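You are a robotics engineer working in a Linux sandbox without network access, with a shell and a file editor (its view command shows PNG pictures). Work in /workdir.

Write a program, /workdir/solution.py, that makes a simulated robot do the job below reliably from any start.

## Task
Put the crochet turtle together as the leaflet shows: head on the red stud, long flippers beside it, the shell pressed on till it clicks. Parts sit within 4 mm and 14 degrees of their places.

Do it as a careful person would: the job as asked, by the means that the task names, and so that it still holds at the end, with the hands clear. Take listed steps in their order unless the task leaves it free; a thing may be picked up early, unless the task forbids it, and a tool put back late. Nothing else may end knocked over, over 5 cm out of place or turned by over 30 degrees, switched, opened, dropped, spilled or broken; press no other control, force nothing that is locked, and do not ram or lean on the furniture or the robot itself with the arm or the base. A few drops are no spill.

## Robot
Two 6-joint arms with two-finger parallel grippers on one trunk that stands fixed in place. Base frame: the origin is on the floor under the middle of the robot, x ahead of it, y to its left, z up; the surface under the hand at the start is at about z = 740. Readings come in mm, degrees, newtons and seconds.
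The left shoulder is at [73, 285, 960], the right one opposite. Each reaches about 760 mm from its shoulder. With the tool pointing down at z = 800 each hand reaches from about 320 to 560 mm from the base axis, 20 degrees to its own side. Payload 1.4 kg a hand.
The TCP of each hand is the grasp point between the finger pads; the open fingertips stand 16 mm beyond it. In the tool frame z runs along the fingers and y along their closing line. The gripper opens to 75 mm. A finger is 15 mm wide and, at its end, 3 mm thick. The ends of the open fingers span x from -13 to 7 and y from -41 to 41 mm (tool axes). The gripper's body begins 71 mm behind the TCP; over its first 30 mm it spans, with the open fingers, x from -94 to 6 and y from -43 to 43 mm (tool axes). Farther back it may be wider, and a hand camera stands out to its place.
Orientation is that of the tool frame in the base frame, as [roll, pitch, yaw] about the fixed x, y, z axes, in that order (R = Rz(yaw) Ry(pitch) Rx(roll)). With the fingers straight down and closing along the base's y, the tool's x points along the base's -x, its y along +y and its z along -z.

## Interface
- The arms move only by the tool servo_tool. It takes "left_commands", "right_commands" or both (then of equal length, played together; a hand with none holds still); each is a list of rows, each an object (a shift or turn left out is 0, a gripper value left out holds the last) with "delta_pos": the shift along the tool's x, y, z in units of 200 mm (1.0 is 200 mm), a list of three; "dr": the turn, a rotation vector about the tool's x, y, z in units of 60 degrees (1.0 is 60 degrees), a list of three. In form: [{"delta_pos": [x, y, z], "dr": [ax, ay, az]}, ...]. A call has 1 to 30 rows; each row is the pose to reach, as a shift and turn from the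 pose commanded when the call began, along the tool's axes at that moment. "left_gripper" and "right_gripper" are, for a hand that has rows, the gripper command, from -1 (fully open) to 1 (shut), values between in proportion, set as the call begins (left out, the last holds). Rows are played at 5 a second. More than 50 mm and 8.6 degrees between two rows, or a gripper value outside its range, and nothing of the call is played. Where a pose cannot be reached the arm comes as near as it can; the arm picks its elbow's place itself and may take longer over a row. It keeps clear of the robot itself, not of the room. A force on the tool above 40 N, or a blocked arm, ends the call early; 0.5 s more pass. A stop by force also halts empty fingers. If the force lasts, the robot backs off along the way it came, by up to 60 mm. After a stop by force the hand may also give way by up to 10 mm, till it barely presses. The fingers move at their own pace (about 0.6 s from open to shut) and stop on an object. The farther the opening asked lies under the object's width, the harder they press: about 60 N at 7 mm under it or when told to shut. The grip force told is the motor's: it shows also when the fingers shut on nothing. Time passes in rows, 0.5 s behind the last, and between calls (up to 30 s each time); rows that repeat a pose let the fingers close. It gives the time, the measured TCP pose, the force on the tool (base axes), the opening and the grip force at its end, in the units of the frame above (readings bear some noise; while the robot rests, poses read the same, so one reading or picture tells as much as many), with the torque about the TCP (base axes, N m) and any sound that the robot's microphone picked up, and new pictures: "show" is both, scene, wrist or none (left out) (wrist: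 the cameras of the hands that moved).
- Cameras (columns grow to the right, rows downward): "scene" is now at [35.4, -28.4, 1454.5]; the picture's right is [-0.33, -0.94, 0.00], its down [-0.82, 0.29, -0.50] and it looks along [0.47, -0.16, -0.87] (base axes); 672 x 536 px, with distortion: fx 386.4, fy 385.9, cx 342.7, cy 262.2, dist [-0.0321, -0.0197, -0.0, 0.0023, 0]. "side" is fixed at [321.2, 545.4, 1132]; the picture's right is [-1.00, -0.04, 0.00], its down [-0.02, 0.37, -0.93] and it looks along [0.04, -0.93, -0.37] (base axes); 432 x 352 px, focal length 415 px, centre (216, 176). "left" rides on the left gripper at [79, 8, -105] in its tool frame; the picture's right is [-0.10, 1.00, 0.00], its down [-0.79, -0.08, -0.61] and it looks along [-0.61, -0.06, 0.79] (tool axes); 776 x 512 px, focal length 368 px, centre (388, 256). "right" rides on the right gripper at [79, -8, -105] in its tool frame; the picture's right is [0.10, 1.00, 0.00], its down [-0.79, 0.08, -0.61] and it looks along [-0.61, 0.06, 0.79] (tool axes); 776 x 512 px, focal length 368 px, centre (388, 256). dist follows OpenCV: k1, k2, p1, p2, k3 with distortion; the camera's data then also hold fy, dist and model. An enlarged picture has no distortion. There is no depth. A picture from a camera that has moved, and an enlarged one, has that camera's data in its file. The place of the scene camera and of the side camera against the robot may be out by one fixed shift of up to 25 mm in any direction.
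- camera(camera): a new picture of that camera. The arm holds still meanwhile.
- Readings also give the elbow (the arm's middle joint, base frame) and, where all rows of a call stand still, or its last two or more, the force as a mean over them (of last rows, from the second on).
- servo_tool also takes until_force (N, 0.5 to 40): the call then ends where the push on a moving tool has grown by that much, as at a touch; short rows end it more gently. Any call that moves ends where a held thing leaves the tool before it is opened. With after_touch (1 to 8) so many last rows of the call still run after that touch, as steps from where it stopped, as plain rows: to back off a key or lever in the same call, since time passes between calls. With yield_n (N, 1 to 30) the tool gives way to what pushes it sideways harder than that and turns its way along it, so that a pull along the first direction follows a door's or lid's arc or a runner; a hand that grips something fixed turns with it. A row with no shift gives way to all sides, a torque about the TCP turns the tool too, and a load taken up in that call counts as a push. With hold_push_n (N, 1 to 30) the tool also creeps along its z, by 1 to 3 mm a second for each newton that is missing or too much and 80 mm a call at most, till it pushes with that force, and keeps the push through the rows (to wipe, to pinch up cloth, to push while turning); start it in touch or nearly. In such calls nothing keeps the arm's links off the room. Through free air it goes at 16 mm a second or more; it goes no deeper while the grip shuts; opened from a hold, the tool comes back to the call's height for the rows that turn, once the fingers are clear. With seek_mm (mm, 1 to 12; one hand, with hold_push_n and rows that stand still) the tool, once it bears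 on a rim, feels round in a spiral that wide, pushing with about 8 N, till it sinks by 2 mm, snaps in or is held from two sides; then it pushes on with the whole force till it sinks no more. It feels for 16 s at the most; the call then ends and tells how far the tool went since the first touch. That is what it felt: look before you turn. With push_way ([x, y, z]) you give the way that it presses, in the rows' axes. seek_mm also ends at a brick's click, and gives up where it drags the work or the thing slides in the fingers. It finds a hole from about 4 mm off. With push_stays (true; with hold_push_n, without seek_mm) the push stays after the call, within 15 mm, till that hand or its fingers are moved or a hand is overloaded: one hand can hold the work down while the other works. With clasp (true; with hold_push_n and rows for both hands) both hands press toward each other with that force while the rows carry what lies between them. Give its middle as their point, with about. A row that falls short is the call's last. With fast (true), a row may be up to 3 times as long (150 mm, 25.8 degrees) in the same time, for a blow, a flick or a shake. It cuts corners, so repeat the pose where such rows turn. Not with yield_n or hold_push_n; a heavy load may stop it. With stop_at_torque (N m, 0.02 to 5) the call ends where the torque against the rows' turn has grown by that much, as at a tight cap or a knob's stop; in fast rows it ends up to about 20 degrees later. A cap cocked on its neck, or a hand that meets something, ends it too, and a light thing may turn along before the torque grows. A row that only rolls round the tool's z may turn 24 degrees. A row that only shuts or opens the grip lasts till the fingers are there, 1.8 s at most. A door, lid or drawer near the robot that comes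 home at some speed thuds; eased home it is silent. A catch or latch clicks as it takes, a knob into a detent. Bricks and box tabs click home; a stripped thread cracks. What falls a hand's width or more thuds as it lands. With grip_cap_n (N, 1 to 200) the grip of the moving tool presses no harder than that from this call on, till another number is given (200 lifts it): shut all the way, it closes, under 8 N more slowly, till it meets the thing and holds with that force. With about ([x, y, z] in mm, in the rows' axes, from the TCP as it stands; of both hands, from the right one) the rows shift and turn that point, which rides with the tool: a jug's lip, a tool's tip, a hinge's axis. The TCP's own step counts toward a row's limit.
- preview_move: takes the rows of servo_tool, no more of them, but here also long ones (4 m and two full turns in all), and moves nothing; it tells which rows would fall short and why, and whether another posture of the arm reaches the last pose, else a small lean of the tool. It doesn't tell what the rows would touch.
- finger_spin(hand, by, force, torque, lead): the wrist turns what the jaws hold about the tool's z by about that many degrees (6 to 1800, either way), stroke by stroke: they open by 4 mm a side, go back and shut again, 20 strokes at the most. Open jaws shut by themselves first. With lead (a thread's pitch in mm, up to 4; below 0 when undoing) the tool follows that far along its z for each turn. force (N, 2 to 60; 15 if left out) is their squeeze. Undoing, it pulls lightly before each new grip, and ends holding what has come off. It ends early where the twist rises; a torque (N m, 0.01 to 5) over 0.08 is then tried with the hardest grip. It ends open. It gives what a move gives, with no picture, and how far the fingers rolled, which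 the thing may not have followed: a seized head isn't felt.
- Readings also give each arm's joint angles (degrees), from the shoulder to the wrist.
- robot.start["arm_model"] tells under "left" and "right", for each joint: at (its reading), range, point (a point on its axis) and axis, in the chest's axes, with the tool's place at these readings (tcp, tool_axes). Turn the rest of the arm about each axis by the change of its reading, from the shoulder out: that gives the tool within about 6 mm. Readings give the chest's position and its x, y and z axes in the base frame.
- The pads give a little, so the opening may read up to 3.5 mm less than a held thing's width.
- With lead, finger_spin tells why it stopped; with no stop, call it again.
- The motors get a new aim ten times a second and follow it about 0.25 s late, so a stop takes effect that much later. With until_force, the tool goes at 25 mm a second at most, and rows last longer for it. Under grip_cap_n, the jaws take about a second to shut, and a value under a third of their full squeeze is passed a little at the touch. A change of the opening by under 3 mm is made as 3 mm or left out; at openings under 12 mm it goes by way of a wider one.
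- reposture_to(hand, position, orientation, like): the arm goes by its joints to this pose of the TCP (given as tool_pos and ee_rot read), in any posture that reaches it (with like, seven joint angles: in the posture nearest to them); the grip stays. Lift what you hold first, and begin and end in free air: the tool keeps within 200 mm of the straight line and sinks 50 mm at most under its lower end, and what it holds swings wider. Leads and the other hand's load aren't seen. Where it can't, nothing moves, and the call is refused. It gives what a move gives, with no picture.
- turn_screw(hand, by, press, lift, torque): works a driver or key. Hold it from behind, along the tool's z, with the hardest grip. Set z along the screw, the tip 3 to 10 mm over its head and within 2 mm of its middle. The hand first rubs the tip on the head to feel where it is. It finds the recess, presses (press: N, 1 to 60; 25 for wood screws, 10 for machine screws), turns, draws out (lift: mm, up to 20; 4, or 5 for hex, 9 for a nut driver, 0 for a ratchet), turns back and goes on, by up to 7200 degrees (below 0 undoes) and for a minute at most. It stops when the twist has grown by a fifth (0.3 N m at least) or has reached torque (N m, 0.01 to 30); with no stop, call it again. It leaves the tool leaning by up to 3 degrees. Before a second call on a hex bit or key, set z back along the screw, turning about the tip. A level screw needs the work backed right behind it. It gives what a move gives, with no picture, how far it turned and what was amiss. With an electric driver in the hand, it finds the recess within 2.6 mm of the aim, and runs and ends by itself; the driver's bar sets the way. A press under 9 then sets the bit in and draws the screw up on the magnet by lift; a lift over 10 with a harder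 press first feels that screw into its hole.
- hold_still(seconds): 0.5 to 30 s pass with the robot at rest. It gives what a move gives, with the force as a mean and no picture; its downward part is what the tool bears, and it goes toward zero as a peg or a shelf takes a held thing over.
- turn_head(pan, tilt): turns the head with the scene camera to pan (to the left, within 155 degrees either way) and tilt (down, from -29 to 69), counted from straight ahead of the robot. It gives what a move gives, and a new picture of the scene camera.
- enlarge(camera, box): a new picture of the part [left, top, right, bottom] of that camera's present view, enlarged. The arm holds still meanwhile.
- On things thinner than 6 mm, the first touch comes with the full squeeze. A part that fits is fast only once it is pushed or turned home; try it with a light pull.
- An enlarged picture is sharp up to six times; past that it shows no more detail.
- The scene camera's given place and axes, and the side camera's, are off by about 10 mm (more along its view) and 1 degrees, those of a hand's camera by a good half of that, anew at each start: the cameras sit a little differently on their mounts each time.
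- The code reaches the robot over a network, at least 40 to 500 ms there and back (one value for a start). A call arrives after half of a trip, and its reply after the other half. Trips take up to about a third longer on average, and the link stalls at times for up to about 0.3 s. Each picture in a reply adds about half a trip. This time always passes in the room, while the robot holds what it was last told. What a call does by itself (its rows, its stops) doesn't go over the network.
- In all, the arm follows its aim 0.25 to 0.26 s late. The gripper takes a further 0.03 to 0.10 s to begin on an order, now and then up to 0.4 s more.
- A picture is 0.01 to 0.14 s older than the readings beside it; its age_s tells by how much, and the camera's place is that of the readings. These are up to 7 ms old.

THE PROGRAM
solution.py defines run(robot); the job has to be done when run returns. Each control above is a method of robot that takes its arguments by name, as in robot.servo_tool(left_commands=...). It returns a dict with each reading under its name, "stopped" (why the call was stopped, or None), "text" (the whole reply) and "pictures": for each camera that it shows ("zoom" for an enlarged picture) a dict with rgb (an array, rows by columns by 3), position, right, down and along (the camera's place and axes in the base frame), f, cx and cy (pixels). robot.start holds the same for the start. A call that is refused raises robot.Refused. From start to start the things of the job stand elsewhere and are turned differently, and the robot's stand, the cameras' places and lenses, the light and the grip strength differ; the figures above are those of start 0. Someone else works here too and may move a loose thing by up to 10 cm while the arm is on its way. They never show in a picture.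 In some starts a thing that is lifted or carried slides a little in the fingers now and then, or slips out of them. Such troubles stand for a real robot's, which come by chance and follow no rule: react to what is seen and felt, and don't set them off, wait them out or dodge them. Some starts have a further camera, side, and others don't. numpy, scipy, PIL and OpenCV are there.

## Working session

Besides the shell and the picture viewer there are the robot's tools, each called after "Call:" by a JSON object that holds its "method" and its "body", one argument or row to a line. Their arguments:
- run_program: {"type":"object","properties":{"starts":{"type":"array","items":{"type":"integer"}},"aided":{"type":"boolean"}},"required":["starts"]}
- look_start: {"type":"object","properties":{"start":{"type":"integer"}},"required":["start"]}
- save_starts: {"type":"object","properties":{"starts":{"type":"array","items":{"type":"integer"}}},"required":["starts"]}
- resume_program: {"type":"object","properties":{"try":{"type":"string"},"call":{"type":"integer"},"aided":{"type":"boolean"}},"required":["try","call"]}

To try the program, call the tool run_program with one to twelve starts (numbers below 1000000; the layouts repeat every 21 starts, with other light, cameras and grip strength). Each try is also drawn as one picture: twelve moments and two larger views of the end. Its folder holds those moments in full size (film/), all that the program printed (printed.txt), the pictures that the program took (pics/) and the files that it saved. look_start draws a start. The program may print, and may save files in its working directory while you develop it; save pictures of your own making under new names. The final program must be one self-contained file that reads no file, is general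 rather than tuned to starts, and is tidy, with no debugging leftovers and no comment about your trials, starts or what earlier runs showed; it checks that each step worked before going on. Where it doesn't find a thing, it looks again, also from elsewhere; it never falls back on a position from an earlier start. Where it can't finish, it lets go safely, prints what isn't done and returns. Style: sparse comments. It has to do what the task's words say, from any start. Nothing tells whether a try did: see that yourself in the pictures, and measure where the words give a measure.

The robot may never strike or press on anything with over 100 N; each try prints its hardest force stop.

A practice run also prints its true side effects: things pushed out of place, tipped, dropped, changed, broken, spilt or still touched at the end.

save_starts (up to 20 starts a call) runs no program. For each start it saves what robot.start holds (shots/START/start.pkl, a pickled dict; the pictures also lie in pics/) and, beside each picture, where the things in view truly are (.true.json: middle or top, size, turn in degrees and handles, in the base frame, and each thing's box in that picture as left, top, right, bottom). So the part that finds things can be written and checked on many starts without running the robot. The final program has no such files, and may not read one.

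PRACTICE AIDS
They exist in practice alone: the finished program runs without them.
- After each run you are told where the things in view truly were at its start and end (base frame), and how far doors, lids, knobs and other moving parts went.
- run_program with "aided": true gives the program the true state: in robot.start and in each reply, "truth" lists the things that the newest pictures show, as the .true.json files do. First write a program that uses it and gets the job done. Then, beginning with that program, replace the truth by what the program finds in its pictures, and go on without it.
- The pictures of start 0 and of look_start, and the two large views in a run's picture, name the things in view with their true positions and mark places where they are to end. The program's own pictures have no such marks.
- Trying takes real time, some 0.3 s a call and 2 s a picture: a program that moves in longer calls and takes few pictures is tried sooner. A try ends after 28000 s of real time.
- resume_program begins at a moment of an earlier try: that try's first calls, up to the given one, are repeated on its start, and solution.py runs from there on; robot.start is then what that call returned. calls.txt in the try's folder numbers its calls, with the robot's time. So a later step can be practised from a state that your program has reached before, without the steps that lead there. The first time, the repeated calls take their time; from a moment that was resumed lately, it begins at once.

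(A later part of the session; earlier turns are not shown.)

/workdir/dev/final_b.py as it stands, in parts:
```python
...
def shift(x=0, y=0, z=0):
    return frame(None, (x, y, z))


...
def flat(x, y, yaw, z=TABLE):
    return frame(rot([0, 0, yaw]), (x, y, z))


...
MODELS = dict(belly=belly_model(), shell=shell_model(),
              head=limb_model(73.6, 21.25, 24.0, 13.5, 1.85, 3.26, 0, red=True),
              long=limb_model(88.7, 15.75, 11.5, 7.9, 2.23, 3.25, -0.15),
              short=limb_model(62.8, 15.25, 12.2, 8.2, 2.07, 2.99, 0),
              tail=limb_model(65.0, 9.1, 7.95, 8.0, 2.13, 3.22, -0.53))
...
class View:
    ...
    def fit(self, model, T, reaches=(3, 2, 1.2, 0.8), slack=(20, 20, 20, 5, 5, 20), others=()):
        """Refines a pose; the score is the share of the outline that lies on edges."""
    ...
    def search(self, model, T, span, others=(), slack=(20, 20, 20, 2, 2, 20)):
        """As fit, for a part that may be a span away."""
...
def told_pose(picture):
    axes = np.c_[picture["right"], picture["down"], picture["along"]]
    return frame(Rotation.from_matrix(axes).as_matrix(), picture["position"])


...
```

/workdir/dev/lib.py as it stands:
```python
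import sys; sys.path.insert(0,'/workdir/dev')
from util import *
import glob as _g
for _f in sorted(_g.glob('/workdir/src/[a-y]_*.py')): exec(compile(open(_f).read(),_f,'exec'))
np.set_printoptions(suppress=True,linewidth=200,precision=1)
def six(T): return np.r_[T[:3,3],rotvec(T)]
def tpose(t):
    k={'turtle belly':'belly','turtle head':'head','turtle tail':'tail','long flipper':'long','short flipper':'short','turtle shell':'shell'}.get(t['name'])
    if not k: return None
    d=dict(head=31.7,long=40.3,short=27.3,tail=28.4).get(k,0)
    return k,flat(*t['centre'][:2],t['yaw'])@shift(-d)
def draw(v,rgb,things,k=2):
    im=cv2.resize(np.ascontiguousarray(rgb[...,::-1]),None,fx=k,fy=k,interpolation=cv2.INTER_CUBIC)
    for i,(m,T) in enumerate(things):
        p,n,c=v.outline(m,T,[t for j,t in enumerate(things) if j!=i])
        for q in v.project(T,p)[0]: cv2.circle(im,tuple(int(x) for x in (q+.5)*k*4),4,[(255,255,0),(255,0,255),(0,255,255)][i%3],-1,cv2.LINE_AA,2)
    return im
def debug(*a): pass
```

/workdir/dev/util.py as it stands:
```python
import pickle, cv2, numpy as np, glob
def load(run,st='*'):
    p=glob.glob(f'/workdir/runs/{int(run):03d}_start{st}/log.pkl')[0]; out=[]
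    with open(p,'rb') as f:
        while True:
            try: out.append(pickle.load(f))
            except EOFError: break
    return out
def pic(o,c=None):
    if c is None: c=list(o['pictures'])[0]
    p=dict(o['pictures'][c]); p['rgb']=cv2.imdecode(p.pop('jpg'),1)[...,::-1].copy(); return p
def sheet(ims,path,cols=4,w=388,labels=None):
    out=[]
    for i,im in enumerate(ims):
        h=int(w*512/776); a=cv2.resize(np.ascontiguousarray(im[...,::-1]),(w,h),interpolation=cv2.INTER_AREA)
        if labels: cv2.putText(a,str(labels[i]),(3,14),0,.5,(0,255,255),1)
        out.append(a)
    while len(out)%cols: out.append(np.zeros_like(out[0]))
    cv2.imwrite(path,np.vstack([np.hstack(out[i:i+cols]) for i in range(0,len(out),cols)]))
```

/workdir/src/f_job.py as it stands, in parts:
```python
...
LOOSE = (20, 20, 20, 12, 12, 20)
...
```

View /workdir/v/top.png

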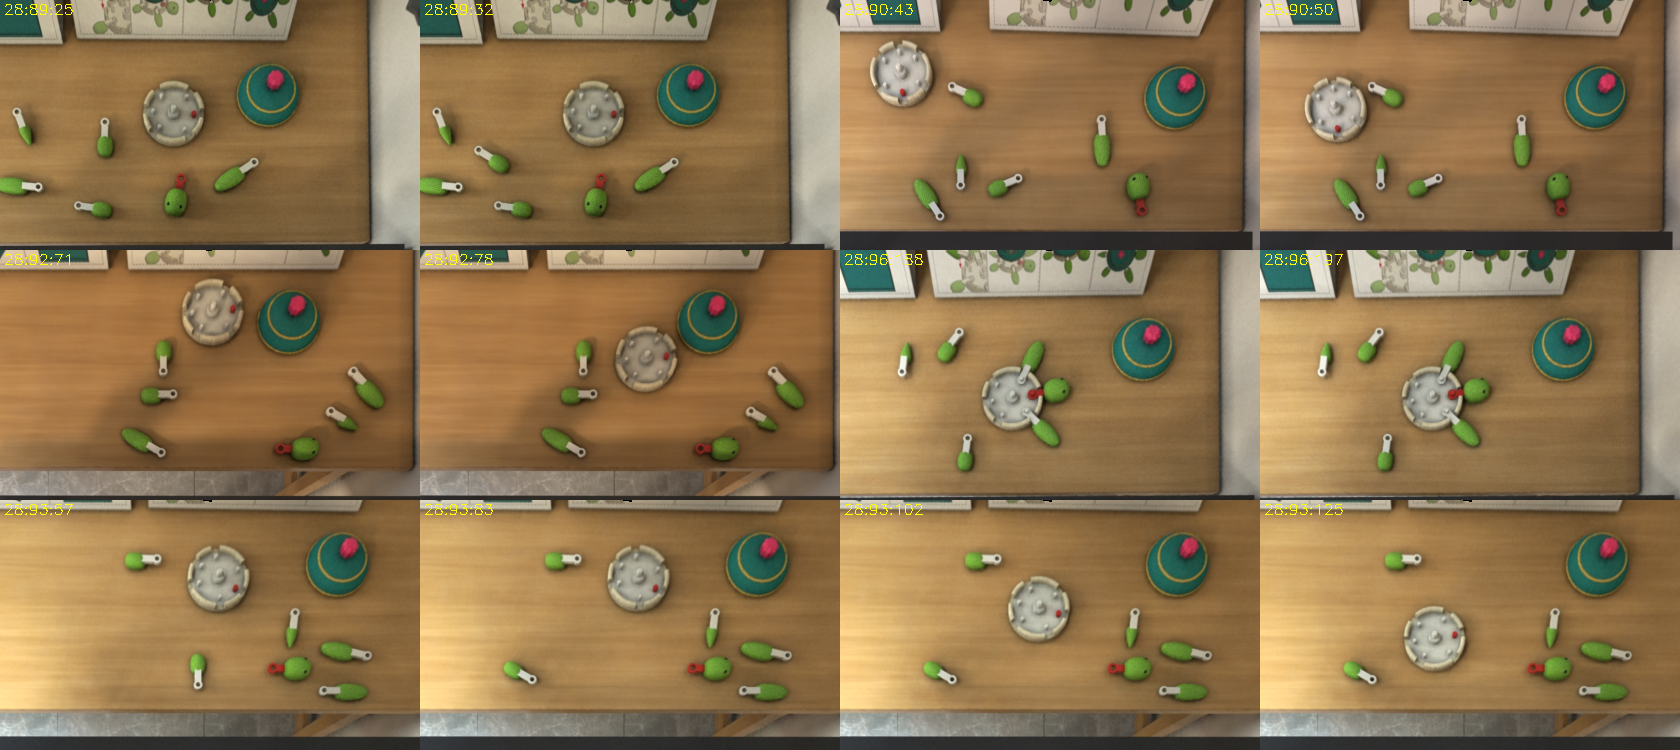

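View /workdir/v/s93.png

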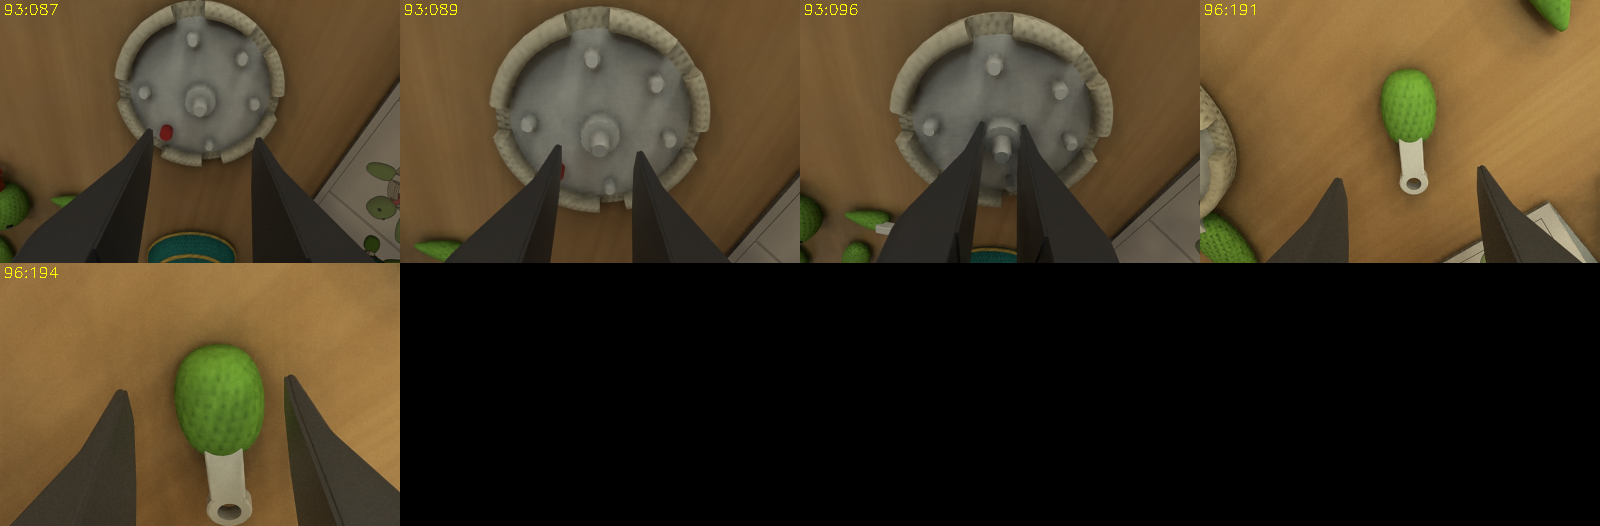

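View /workdir/runs/028_start93/film.png

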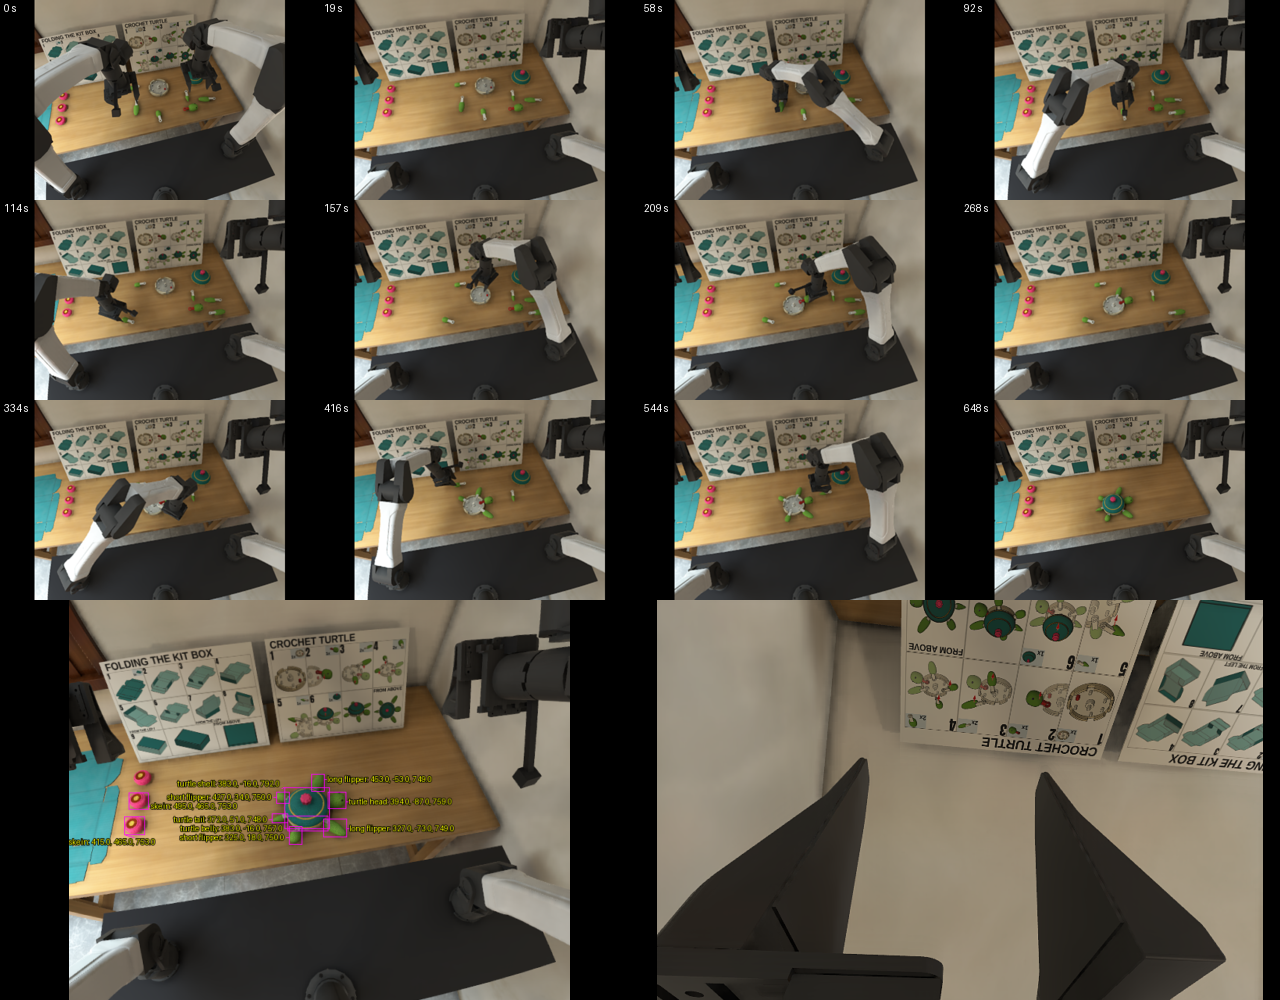

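```bash
cd /workdir && export OMP_NUM_THREADS=1 OPENBLAS_NUM_THREADS=1 && python - <<'EOF'
exec(open('/workdir/dev/lib.py').read())
import json,os
def P(n):
    f=f'runs/028_start96/pics/{n:03d}_zoom.json'; p=json.load(open(f)); p['rgb']=cv2.imread(f[:-4]+'png')[...,::-1].copy(); return p
B=flat(492,95,142)@shift(-27.3); M=MODELS['short']; ims=[]
for n in (191,194):
    p=P(n); v=View(p,told_pose(p)); print(n,{k:p[k] for k in p if k!='rgb'})
    T,s=v.search(M,B,30); print('  search',round(s,2),six(inv(B)@T))
    best=(T,s)
    for z in (-20,-10,0,10,20):
        U,t=v.search(M,shift(z=z)@B,30,(),LOOSE); U,t=v.fit(M,U,(4,2.5,1.5,.9),LOOSE); print('   z',z,round(t,2),six(inv(B)@U)); best=max(best,(U,t),key=by_score)
    if n==191: first=T
    else: print('  from first', [(round(t,2),six(inv(B)@U)) for U,t in [v.search(M,first,0)]])
    ims.append(draw(v,p['rgb'],[(M,T)],1))
cv2.imwrite('v/s.png',np.hstack(ims))
EOF
sed -n 165,180p runs/028_start96/calls.txt | tr '\n' ' '
```

```text
191 {'position': [430.9, 160.6, 926.9], 'right': [0.7174, 0.6963, -0.0232], 'down': [0.5793, -0.5776, 0.5752], 'along': [0.3871, -0.4261, -0.8177], 'f': 640.6, 'cx': 408.0, 'cy': 407.5, 'age_s': 0.019}
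  search 0.76 [15.6  1.8 -1.2  0.9 -0.2 -3.5]
   z -20 0.78 [15.8  1.9 -1.1  1.4 -0.6 -3.6]
   z -10 0.76 [15.7  1.9 -1.1  1.4 -0.5 -3.6]
   z 0 0.78 [15.7  1.9 -1.2  1.3 -0.4 -3.6]
   z 10 0.74 [15.8  1.9 -1.1  1.4 -0.7 -3.6]
   z 20 0.77 [15.7  1.9 -1.1  1.3 -0.5 -3.6]
194 {'position': [422.3, 169.4, 889.4], 'right': [0.7349, 0.6776, -0.0277], 'down': [0.5684, -0.5932, 0.5701], 'along': [0.3699, -0.4347, -0.8211], 'f': 909.9, 'cx': 401.6, 'cy': 336.4, 'age_s': 0.016}
  search 0.83 [ 5.3 -0.3  4.   0.7 -0.8 -3.6]
   z -20 0.82 [ 5.6 -0.3  4.2  0.9 -1.1 -3.6]
   z -10 0.84 [ 5.5 -0.2  4.1  1.1 -1.  -3.6]
   z 0 0.86 [ 5.4 -0.2  4.1  1.1 -0.9 -3.6]
   z 10 0.83 [ 5.6 -0.3  4.2  1.  -1.2 -3.7]
   z 20 0.85 [ 5.4 -0.2  4.1  1.1 -0.9 -3.6]
  from first [(0.14, array([15.7, -1.1,  3.5,  1.3, -0.5, -1.9]))]
165 205.6 s enlarge 166 207.3 s servo_tool 167 207.4 s enlarge 168 209.4 s servo_tool 169 213.8 s servo_tool 170 213.9 s enlarge 171 214.0 s enlarge 172 221.0 s servo_tool 173 221.0 s enlarge 174 222.7 s servo_tool 175 222.8 s enlarge 176 224.7 s servo_tool 177 225.6 s servo_tool 178 228.2 s servo_tool 179 229.8 s servo_tool 180 229.8 s enlarge 
```

```bash
cd /workdir && cmp solution.py runs/028_start97/solution.py && echo identical; grep -cE 'debug|DEBUG|open\(|pickle|truth' solution.py; python /tmp/unused.py
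```

```text
identical
0
```

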